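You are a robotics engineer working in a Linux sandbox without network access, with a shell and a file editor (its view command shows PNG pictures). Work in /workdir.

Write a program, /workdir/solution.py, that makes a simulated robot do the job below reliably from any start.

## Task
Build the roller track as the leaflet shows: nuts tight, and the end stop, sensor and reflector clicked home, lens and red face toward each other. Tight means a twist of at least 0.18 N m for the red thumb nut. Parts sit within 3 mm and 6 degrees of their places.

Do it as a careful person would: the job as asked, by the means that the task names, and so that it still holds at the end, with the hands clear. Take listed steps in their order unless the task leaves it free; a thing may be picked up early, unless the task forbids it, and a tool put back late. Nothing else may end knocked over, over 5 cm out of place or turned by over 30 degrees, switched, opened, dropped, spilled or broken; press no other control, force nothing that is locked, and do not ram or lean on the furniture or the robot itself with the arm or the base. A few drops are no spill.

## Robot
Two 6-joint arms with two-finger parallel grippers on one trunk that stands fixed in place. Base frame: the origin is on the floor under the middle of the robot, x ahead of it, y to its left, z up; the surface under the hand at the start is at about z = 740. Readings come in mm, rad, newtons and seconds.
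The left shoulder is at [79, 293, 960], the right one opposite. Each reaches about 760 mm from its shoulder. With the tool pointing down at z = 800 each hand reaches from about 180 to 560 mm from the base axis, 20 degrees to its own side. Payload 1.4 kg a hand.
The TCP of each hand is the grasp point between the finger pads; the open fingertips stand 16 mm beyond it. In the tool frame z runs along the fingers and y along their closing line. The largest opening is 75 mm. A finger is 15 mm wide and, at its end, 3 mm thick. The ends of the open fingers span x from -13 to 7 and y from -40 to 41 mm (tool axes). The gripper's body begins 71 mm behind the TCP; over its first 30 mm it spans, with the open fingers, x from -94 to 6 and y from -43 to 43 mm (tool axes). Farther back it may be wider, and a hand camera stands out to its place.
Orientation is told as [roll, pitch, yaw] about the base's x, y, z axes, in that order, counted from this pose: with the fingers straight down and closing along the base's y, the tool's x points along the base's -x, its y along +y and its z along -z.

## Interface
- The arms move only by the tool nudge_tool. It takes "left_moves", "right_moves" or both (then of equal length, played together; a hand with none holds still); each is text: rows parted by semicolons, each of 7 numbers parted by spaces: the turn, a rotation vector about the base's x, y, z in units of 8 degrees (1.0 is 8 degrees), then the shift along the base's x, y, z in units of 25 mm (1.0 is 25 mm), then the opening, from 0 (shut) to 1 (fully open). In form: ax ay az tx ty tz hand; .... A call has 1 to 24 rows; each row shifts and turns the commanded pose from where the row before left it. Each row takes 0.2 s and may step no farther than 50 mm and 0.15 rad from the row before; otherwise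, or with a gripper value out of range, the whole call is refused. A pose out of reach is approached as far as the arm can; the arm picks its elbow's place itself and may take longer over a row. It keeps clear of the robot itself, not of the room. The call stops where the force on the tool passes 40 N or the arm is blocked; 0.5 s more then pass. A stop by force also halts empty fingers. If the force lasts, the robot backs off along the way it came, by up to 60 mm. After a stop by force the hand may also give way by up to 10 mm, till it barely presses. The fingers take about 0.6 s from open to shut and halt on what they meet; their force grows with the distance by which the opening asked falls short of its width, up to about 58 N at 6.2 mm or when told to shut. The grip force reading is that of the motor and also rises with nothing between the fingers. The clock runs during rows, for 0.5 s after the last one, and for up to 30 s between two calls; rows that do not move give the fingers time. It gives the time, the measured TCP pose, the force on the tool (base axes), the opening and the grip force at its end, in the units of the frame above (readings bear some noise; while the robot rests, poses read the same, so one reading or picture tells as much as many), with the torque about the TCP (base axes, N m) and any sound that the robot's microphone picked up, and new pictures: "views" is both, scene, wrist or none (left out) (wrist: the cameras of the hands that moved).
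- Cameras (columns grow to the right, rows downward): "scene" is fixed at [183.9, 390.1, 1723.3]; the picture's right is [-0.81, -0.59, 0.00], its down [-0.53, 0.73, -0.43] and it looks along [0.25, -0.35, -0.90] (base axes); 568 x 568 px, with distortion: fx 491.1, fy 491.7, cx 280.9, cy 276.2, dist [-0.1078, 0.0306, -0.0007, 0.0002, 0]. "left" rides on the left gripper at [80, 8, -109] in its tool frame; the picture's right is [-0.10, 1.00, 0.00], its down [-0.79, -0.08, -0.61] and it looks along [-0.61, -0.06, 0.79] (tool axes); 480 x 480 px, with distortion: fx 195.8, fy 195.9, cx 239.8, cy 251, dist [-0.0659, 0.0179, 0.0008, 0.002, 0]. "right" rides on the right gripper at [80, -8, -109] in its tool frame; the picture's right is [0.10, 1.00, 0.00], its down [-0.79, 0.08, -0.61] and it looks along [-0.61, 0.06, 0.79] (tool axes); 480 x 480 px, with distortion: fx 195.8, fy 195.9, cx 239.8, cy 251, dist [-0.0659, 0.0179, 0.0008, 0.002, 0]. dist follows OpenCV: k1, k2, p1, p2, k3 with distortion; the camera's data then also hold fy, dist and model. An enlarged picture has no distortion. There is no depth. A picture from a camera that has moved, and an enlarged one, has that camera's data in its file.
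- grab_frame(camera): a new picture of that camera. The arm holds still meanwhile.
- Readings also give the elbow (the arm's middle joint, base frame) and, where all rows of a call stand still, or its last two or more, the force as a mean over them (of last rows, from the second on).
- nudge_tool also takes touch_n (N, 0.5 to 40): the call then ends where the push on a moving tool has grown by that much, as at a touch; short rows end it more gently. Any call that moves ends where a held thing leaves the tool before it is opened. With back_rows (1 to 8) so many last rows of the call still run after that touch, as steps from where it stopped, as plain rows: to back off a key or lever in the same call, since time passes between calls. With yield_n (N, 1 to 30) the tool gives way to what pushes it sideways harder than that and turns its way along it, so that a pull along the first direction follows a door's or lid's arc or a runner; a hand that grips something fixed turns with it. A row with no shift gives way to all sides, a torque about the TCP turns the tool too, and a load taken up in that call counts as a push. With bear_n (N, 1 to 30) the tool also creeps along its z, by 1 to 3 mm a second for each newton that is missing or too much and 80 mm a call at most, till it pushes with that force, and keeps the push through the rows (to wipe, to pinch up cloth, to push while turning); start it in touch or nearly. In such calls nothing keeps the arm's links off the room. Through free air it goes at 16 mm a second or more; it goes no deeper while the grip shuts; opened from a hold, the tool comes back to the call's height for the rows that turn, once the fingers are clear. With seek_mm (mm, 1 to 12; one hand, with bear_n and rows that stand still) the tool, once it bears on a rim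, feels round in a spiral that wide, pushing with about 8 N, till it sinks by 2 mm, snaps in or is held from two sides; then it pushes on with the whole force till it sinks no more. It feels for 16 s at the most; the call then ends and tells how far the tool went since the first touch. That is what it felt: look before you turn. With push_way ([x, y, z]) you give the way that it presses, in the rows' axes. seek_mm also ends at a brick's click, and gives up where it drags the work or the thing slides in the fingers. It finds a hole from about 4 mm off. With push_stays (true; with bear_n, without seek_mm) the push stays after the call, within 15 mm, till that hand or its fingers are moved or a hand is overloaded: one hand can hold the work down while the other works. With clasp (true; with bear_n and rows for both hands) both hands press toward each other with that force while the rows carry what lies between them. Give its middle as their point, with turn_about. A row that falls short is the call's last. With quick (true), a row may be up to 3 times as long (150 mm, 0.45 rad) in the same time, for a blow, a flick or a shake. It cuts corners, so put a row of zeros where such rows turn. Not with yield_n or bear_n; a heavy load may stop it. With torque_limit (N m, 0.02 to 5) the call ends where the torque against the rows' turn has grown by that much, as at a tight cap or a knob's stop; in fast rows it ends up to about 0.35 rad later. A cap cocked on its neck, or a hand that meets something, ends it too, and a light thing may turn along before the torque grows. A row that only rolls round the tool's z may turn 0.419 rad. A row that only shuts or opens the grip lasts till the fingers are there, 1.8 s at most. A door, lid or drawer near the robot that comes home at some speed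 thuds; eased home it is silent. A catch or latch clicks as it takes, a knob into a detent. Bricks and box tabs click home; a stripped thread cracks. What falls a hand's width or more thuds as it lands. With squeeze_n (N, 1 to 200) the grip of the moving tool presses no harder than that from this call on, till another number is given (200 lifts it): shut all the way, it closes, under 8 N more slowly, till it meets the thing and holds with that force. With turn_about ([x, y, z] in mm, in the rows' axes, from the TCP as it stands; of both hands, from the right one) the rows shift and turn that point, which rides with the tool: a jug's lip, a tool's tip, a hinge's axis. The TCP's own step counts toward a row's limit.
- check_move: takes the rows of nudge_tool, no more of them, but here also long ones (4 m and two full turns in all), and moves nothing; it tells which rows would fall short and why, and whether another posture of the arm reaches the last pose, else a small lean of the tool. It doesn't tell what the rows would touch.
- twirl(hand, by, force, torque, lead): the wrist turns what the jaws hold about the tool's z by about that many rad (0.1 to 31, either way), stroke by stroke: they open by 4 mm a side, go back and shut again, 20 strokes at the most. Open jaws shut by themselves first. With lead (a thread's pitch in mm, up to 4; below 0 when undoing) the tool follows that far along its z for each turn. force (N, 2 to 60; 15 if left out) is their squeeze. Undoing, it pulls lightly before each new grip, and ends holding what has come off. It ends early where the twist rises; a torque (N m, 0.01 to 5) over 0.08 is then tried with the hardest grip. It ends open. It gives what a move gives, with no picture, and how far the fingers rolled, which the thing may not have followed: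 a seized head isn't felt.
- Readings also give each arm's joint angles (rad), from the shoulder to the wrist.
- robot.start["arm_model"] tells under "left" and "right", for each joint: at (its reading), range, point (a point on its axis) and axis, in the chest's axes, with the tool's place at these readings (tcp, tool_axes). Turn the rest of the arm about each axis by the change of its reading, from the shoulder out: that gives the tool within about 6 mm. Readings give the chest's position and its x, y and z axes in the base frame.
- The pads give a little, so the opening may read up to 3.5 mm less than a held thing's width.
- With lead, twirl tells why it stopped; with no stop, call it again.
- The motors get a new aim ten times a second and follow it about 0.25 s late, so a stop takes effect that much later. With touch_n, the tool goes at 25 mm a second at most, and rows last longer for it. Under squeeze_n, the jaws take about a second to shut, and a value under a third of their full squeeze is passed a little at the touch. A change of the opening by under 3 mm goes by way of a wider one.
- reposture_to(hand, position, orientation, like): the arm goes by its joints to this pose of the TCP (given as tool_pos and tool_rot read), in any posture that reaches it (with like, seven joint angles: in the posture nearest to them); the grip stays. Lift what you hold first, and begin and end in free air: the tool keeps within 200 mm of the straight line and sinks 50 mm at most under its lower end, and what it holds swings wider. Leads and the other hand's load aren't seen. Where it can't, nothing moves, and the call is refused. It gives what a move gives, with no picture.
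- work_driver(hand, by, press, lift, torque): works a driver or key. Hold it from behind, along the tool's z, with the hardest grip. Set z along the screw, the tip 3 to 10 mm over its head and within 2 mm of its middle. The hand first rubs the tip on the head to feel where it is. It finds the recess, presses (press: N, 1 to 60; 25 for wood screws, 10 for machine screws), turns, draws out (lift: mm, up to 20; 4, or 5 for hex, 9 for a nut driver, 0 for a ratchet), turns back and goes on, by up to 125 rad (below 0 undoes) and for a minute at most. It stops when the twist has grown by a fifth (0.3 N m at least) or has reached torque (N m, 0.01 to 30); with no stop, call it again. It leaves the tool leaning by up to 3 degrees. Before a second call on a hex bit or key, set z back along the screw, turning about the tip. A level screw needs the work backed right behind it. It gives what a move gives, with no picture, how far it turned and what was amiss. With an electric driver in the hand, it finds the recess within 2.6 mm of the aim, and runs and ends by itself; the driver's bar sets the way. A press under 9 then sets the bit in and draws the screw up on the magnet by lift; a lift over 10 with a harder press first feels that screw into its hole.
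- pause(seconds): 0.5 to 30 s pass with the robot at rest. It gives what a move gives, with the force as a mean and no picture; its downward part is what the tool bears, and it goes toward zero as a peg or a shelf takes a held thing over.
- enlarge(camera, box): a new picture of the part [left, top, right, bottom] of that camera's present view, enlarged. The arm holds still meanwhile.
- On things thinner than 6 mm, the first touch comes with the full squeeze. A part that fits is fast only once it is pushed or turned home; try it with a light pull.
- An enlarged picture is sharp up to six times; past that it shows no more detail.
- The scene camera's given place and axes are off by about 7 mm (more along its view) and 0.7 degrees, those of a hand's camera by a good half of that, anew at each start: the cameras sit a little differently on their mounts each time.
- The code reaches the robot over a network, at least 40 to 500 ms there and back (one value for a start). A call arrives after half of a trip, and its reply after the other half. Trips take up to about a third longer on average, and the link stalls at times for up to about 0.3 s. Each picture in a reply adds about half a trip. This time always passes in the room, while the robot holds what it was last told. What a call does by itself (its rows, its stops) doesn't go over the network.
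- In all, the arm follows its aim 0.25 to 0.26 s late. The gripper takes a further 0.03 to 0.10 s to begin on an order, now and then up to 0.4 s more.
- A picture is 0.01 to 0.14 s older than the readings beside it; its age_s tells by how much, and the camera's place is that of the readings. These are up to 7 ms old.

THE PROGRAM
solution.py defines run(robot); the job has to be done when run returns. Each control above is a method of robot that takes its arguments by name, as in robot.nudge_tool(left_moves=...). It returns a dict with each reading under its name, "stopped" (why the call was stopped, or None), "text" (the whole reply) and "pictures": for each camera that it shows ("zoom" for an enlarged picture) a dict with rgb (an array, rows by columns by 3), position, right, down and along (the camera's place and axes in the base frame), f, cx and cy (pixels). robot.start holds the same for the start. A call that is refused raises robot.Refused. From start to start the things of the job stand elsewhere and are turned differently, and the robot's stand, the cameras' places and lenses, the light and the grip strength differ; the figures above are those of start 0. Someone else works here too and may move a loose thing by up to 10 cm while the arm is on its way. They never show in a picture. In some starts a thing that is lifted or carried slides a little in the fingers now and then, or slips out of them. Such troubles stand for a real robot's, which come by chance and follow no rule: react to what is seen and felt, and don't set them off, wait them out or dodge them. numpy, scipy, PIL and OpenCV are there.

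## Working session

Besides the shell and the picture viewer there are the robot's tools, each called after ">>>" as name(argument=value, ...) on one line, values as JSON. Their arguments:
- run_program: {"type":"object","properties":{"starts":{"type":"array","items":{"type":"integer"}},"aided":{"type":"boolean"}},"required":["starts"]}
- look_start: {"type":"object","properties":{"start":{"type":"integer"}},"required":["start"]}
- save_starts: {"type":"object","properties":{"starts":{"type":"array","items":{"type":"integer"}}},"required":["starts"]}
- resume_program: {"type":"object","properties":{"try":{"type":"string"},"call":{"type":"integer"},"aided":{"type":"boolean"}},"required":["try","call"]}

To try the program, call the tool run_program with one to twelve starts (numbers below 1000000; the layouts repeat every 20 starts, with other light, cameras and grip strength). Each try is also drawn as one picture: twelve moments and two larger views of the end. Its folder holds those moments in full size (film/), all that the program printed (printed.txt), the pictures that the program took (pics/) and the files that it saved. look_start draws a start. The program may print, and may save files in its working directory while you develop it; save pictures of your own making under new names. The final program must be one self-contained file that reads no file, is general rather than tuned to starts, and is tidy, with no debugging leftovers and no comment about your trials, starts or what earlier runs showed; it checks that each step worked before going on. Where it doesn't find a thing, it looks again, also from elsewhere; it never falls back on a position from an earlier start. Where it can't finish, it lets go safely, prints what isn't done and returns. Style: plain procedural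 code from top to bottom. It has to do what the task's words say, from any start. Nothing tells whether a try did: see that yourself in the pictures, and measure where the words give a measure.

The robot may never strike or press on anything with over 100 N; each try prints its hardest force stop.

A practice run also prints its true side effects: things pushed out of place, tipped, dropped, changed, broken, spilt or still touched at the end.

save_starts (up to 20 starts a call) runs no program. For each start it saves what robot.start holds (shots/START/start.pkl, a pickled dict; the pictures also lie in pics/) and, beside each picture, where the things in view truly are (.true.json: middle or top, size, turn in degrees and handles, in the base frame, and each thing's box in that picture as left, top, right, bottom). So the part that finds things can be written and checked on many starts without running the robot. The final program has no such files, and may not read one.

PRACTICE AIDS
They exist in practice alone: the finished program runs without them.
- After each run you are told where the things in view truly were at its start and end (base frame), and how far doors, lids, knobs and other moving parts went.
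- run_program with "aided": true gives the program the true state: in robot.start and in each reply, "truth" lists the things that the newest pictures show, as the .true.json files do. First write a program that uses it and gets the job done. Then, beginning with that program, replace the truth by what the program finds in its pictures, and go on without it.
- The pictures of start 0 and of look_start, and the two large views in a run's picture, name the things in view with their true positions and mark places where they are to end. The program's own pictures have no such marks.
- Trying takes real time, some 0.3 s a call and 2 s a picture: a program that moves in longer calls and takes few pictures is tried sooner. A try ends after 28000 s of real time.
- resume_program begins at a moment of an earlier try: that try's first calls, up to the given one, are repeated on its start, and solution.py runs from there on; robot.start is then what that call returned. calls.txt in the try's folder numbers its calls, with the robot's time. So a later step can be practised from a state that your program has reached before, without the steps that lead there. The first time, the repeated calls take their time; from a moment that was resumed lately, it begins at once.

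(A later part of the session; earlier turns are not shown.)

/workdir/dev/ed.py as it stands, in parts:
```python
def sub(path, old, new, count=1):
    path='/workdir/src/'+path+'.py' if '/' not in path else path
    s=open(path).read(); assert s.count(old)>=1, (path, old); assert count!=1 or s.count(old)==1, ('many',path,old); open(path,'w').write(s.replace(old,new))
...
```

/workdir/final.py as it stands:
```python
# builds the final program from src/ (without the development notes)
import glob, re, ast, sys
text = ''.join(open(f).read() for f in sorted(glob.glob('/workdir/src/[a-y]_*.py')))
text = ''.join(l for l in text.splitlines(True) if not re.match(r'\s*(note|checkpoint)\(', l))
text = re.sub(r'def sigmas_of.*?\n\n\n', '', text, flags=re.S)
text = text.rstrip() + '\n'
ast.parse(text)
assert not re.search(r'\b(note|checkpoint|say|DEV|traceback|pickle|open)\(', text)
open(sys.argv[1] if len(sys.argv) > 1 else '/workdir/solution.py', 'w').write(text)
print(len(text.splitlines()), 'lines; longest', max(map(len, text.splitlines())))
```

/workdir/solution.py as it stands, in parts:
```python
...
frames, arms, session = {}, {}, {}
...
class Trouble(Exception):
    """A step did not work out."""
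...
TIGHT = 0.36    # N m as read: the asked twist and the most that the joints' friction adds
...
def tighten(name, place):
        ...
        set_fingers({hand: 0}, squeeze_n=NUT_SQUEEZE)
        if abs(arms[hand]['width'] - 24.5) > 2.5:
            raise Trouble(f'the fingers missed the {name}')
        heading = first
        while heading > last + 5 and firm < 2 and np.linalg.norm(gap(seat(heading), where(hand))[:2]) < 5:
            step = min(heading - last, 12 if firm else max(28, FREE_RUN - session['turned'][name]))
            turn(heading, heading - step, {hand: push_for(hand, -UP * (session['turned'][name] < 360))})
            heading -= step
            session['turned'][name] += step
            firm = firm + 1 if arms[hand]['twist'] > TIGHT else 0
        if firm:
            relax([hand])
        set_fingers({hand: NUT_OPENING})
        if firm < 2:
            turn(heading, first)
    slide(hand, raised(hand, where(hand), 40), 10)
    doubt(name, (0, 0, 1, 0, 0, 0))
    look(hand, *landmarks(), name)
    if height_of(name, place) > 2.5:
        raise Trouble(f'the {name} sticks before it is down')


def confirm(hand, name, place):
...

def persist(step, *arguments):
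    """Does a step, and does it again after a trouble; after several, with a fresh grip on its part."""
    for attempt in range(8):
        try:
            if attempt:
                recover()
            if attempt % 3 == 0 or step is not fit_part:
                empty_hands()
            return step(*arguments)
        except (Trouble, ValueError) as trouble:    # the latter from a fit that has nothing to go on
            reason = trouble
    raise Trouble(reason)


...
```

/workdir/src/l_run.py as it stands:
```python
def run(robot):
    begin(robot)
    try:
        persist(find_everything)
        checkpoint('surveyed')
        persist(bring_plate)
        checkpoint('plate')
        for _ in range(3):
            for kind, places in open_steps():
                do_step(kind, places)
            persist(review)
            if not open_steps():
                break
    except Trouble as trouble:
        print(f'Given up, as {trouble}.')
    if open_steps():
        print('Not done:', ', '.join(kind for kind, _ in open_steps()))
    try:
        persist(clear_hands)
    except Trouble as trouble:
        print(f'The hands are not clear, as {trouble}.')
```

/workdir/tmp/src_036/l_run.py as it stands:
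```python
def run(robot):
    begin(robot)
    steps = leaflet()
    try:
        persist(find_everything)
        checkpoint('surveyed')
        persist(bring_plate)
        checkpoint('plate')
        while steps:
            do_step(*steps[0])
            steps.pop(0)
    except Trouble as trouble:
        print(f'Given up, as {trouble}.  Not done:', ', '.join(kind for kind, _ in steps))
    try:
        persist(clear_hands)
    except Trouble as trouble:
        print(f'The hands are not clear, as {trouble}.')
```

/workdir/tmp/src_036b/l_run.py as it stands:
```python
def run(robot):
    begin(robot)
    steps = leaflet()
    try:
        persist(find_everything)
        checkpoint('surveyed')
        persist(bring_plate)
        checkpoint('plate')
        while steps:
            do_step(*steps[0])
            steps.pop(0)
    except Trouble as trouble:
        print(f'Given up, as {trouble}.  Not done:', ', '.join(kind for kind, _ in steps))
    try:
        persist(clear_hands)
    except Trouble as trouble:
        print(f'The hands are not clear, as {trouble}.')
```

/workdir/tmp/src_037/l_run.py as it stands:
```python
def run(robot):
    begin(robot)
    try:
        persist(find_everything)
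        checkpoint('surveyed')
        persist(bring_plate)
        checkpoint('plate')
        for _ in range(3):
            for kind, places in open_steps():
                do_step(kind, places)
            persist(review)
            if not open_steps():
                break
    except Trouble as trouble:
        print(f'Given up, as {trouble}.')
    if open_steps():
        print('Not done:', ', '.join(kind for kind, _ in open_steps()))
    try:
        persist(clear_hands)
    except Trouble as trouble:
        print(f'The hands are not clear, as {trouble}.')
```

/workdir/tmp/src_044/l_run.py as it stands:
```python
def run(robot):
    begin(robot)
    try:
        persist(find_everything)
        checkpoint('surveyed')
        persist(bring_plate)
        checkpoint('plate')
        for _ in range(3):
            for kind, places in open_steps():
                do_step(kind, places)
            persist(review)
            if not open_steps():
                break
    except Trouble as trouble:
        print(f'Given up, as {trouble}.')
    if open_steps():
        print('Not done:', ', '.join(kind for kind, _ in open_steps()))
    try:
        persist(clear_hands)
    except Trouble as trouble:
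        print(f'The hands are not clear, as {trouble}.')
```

View /workdir/tmp/m.png

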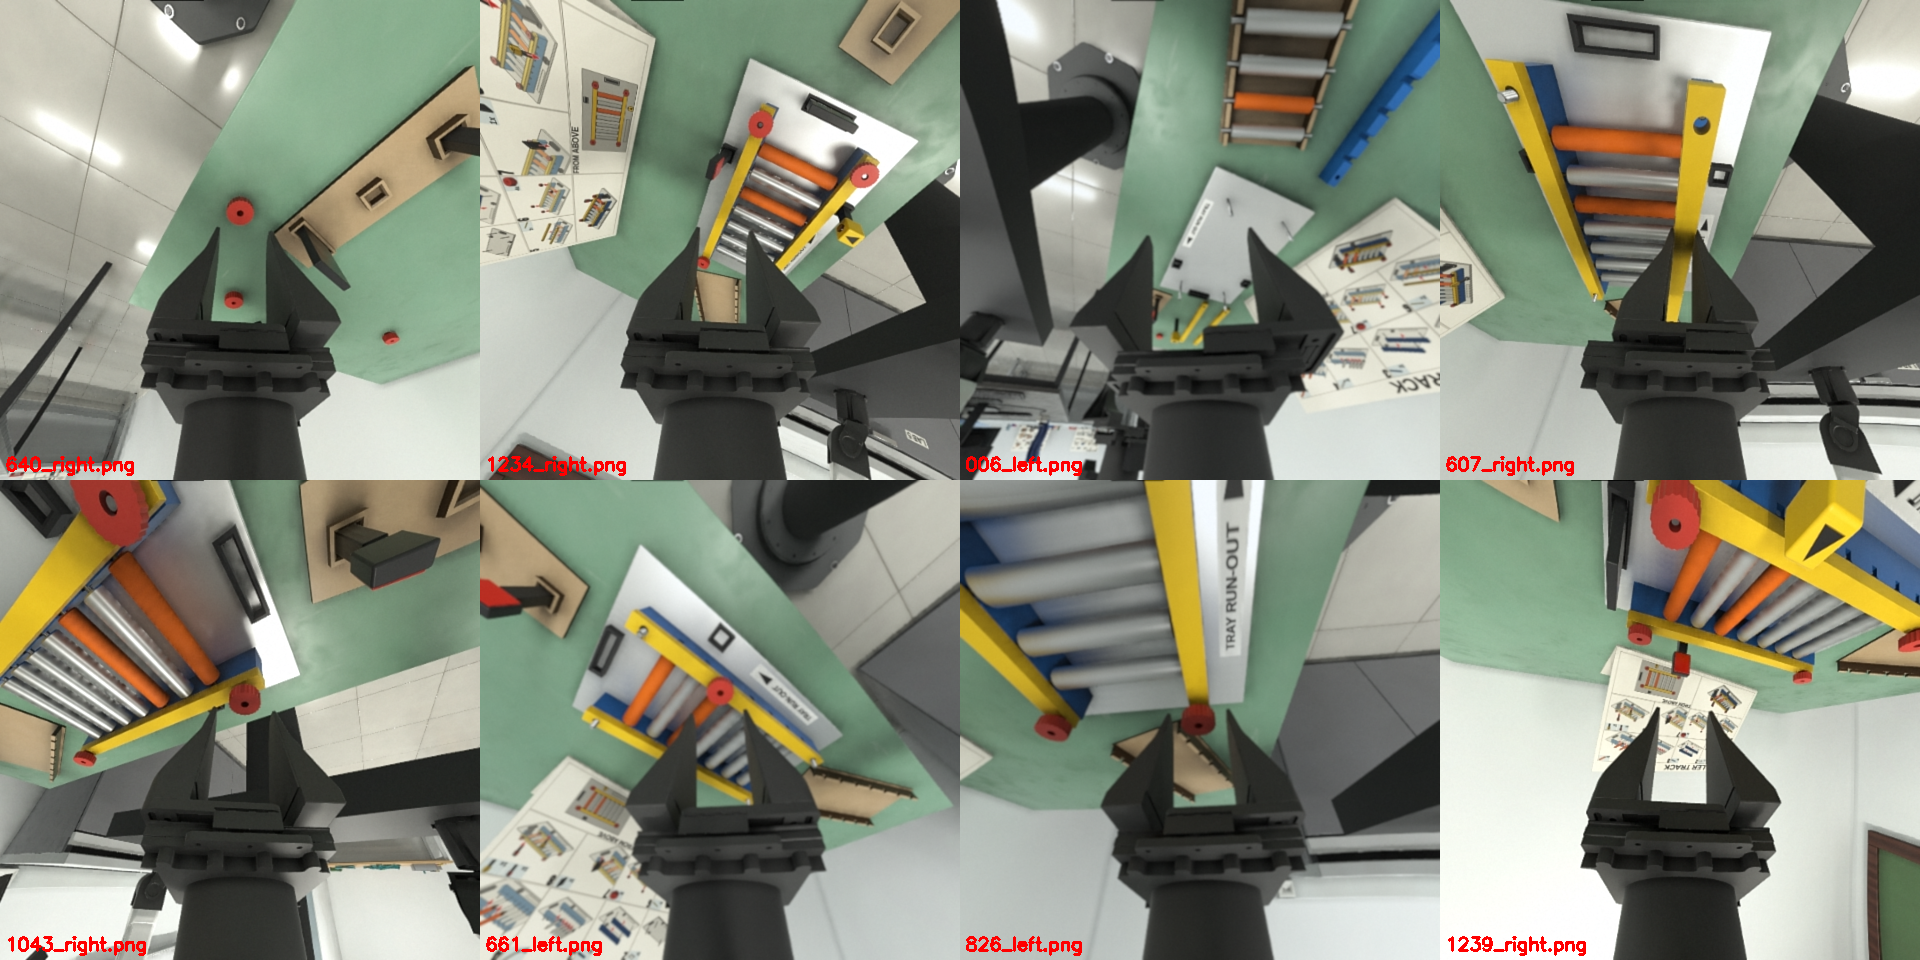

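```bash
cd /workdir && cat > dev/t120.py <<'E'
import cv2, numpy as np, glob, json, os
from multiprocessing import Pool
def load(f):
    j=json.load(open(f[:-4]+'.json')); j=j.get('camera',j)
    K=np.array([[195.8,0,239.8],[0,195.9,251],[0,0,1]]); K2=np.array([[300,0,450],[0,300,450],[0,0,1.]])
    return cv2.undistort(cv2.imread(f),K,np.array([-0.0659,0.0179,0.0008,0.002,0]),None,K) if False else cv2.remap(cv2.imread(f),*cv2.initUndistortRectifyMap(K,np.array([-0.0659,0.0179,0.0008,0.002,0]),None,K2,(900,900),cv2.CV_32FC1),cv2.INTER_CUBIC)
K=np.array([[195.8,0,239.8],[0,195.9,251],[0,0,1]]); K2=np.array([[300,0,450],[0,300,450],[0,0,1.]])
quad=cv2.undistortPoints(np.array([[[101,151]],[[102,68]],[[158,75]],[[146,151]]],float),K,np.array([-0.0659,0.0179,0.0008,0.002,0]),P=K2).astype(np.float32)[:,0]
dst=np.float32([[400,420],[580,420],[580,540],[400,540]])
ref=cv2.warpPerspective(load('runs/044_start138/pics/1234_right.png'),cv2.getPerspectiveTransform(quad,dst),(700,600))
def best(run):
    cv2.setNumThreads(1)
    sift=cv2.SIFT_create(contrastThreshold=0.02); kr,dr=sift.detectAndCompute(ref,None)
    fs=sorted(glob.glob(run+'/pics/*_right.png')+glob.glob(run+'/pics/*_left.png'),key=lambda f:int(os.path.basename(f).split('_')[0]))
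    out=(0,np.zeros((160,220,3),np.uint8))
    for f in fs[:16]+fs[16:-14:9]+fs[-14:]:
        im=load(f); k,d=sift.detectAndCompute(im,None)
        m=[a for a,b in cv2.BFMatcher().knnMatch(dr,d,k=2) if a.distance<0.8*b.distance]
        if len(m)<12: continue
        H,ok=cv2.findHomography(np.float32([k[a.trainIdx].pt for a in m]),np.float32([kr[a.queryIdx].pt for a in m]),cv2.RANSAC,4)
        if H is None or ok.sum()<12: continue
        crop=cv2.warpPerspective(im,H,(700,600))[400:560,380:600]
        s=np.corrcoef(cv2.GaussianBlur(crop,(0,0),3).mean(2).ravel(),cv2.GaussianBlur(ref[400:560,380:600],(0,0),3).mean(2).ravel())[0,1]
        if s>out[0]: out=(s,crop)
    n=int(run.split('start')[1])
    return cv2.putText(cv2.resize(out[1],None,fx=1.5,fy=1.5),f'L{n%20} {out[0]:.2f}',(3,16),0,0.55,(0,0,255),2)
runs=[sorted(r for r in glob.glob('runs/0[34][478]_start1*') if int(r.split('start')[1])%20==l and r[5:8] in('037','038','044'))[-1] for l in range(20)]
ims=Pool(8).map(best,runs)
cv2.imwrite('tmp/m.png',np.vstack([np.hstack(ims[i:i+5]) for i in range(0,20,5)]))
E
time python dev/t120.py 2>&1 | tail -5
```

```text
Still running in the background as job /tmp/bash_jobs.1000/aee30c5ced22 (pid 20071).
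```

View /workdir/tmp/m.png

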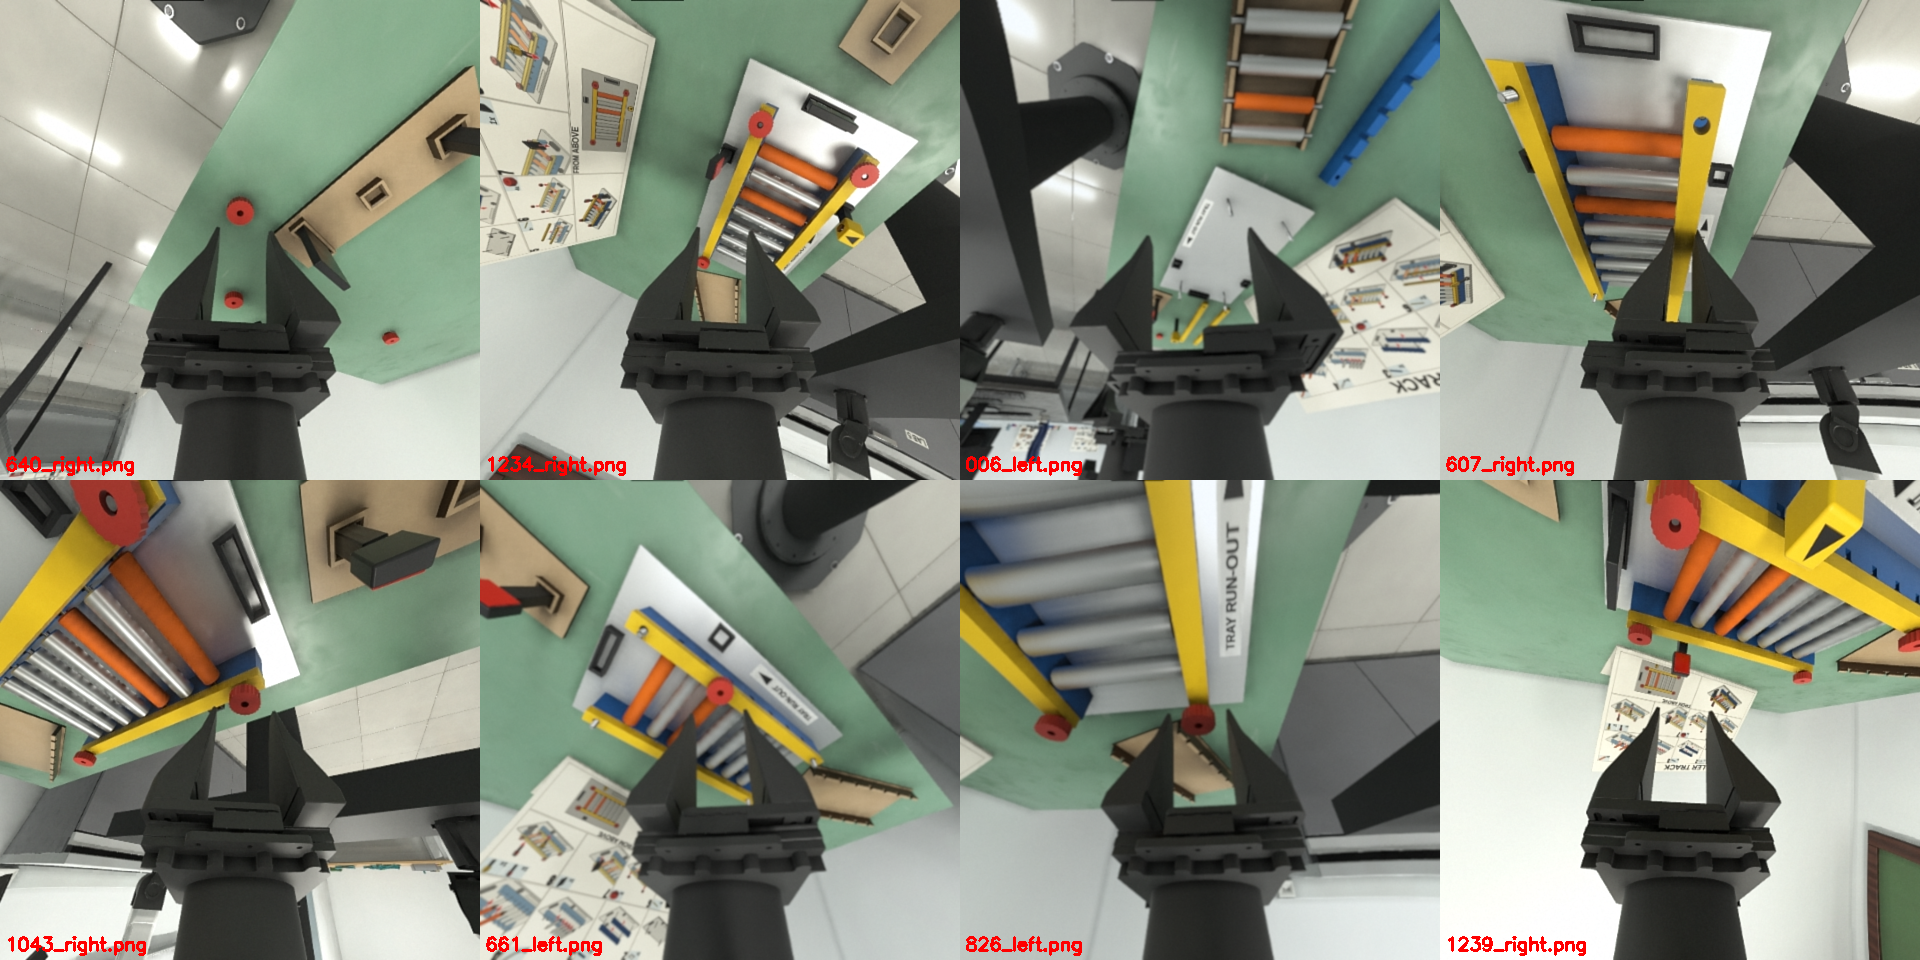

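```bash
cd /workdir && ps -o pid,pcpu,stat,cmd -g $(cat /tmp/bash_jobs.1000/aee30c5ced22/pid) 2>/dev/null | head -5; kill -- -$(cat /tmp/bash_jobs.1000/aee30c5ced22/pid); nproc; sed -i 's/ims=Pool(8).map(best,runs)/ims=[best(r) for r in runs]/; s/    cv2.setNumThreads(1)//; s/fs\[:16\]+fs\[16:-14:9\]+fs\[-14:\]/fs[:14]+fs[-12:]/' dev/t120.py; rm tmp/m.png; time timeout 200 python dev/t120.py 2>&1 | tail -5
```

```text
  PID %CPU STAT CMD
2
numpy/lib/_function_base_impl.py:3065: RuntimeWarning: invalid value encountered in divide
  c /= stddev[:, None]
numpy/lib/_function_base_impl.py:3066: RuntimeWarning: invalid value encountered in divide
  c /= stddev[None, :]
real	2m14.007s
user	2m32.893s
sys	0m20.293s
```

View /workdir/tmp/m.png

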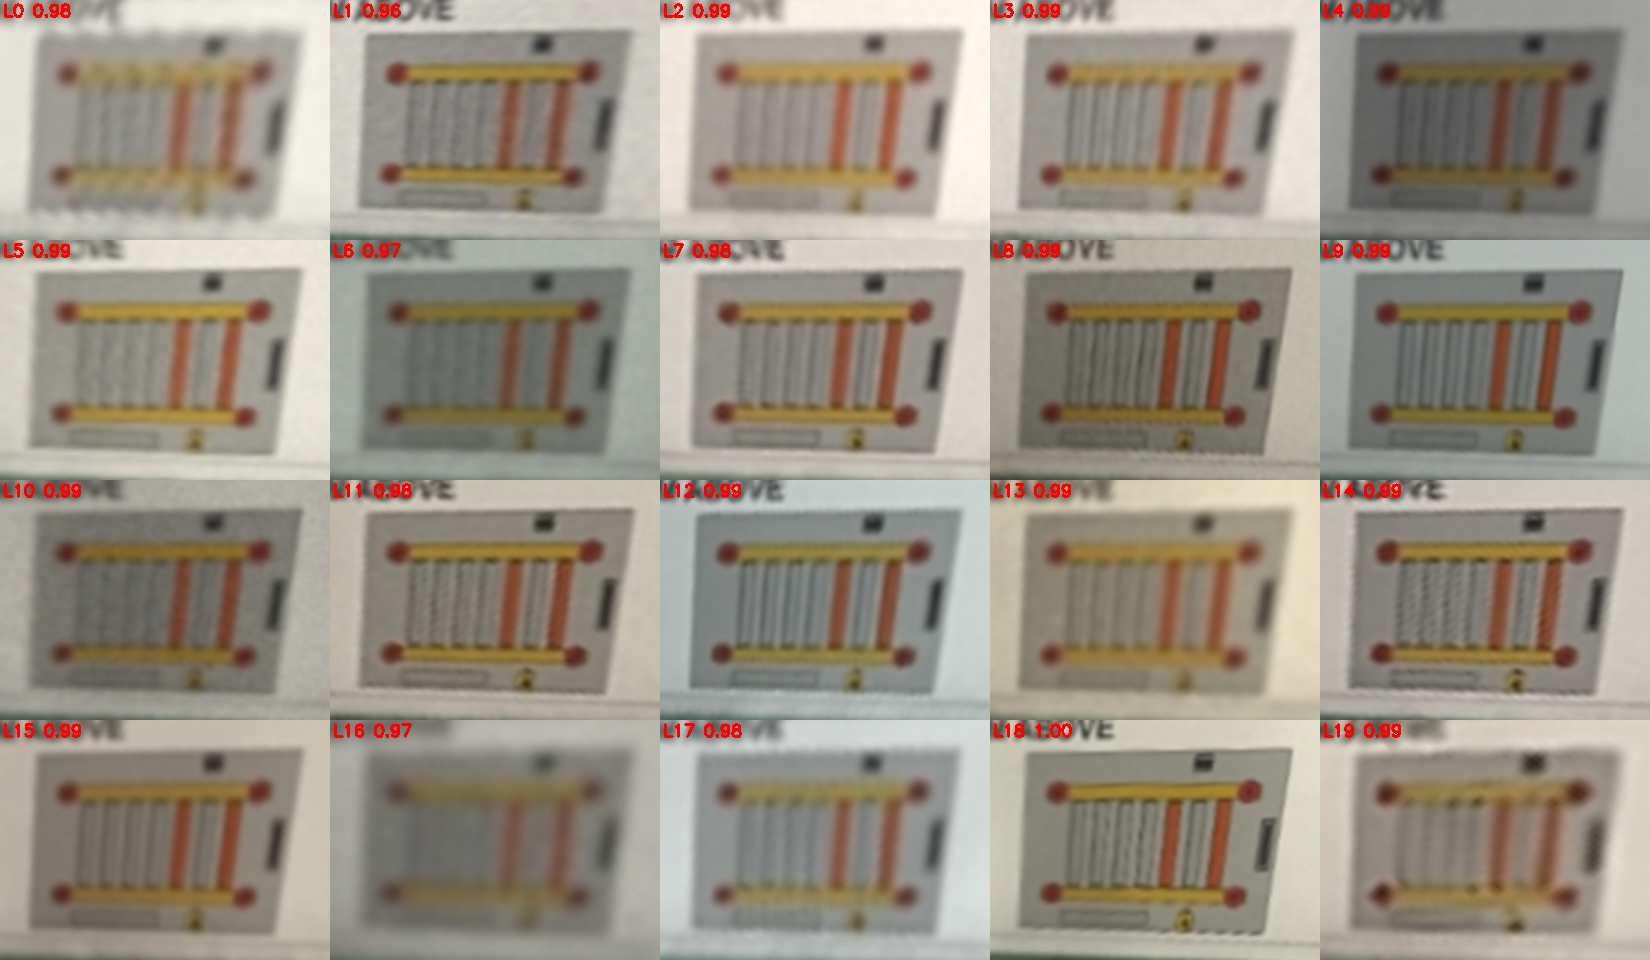

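```bash
cd /workdir && python - <<'E'
import sys; sys.path.insert(0,'dev')
from ed import sub
sub('k_steps', """            session['turned'][name] += step
            firm = firm + 1 if arms[hand]['twist'] > TIGHT else 0
""", """            session['turned'][name] += step
            twist = arms[hand]['twist']
            firm = firm + 1 if twist > TIGHT else 0
""")
sub('k_steps', """        raise Trouble(f'the {name} sticks before it is down')
""", """        raise Trouble(f'the {name} sticks before it is down')
    print(f'The {name} is tight at {twist:.2f} N m.')
""")
sub('l_run' if 'def persist' in open('src/l_run.py').read() else 'k_steps', """            reason = trouble
""", """            print(f'A step has to be repeated, as {trouble}.')
            reason = trouble
""")
E
python final.py && python dev/undef.py solution.py; diff tmp/final_044.py solution.py; cp solution.py tmp/final_045.py; cp -r src tmp/src_045
```

```text
2660 lines; longest 144
undefined: []
unused: ['run']
2494c2494,2495
<             firm = firm + 1 if arms[hand]['twist'] > TIGHT else 0
---
>             twist = arms[hand]['twist']
>             firm = firm + 1 if twist > TIGHT else 0
2504a2506
>     print(f'The {name} is tight at {twist:.2f} N m.')
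2614a2617
>             print(f'A step has to be repeated, as {trouble}.')
```

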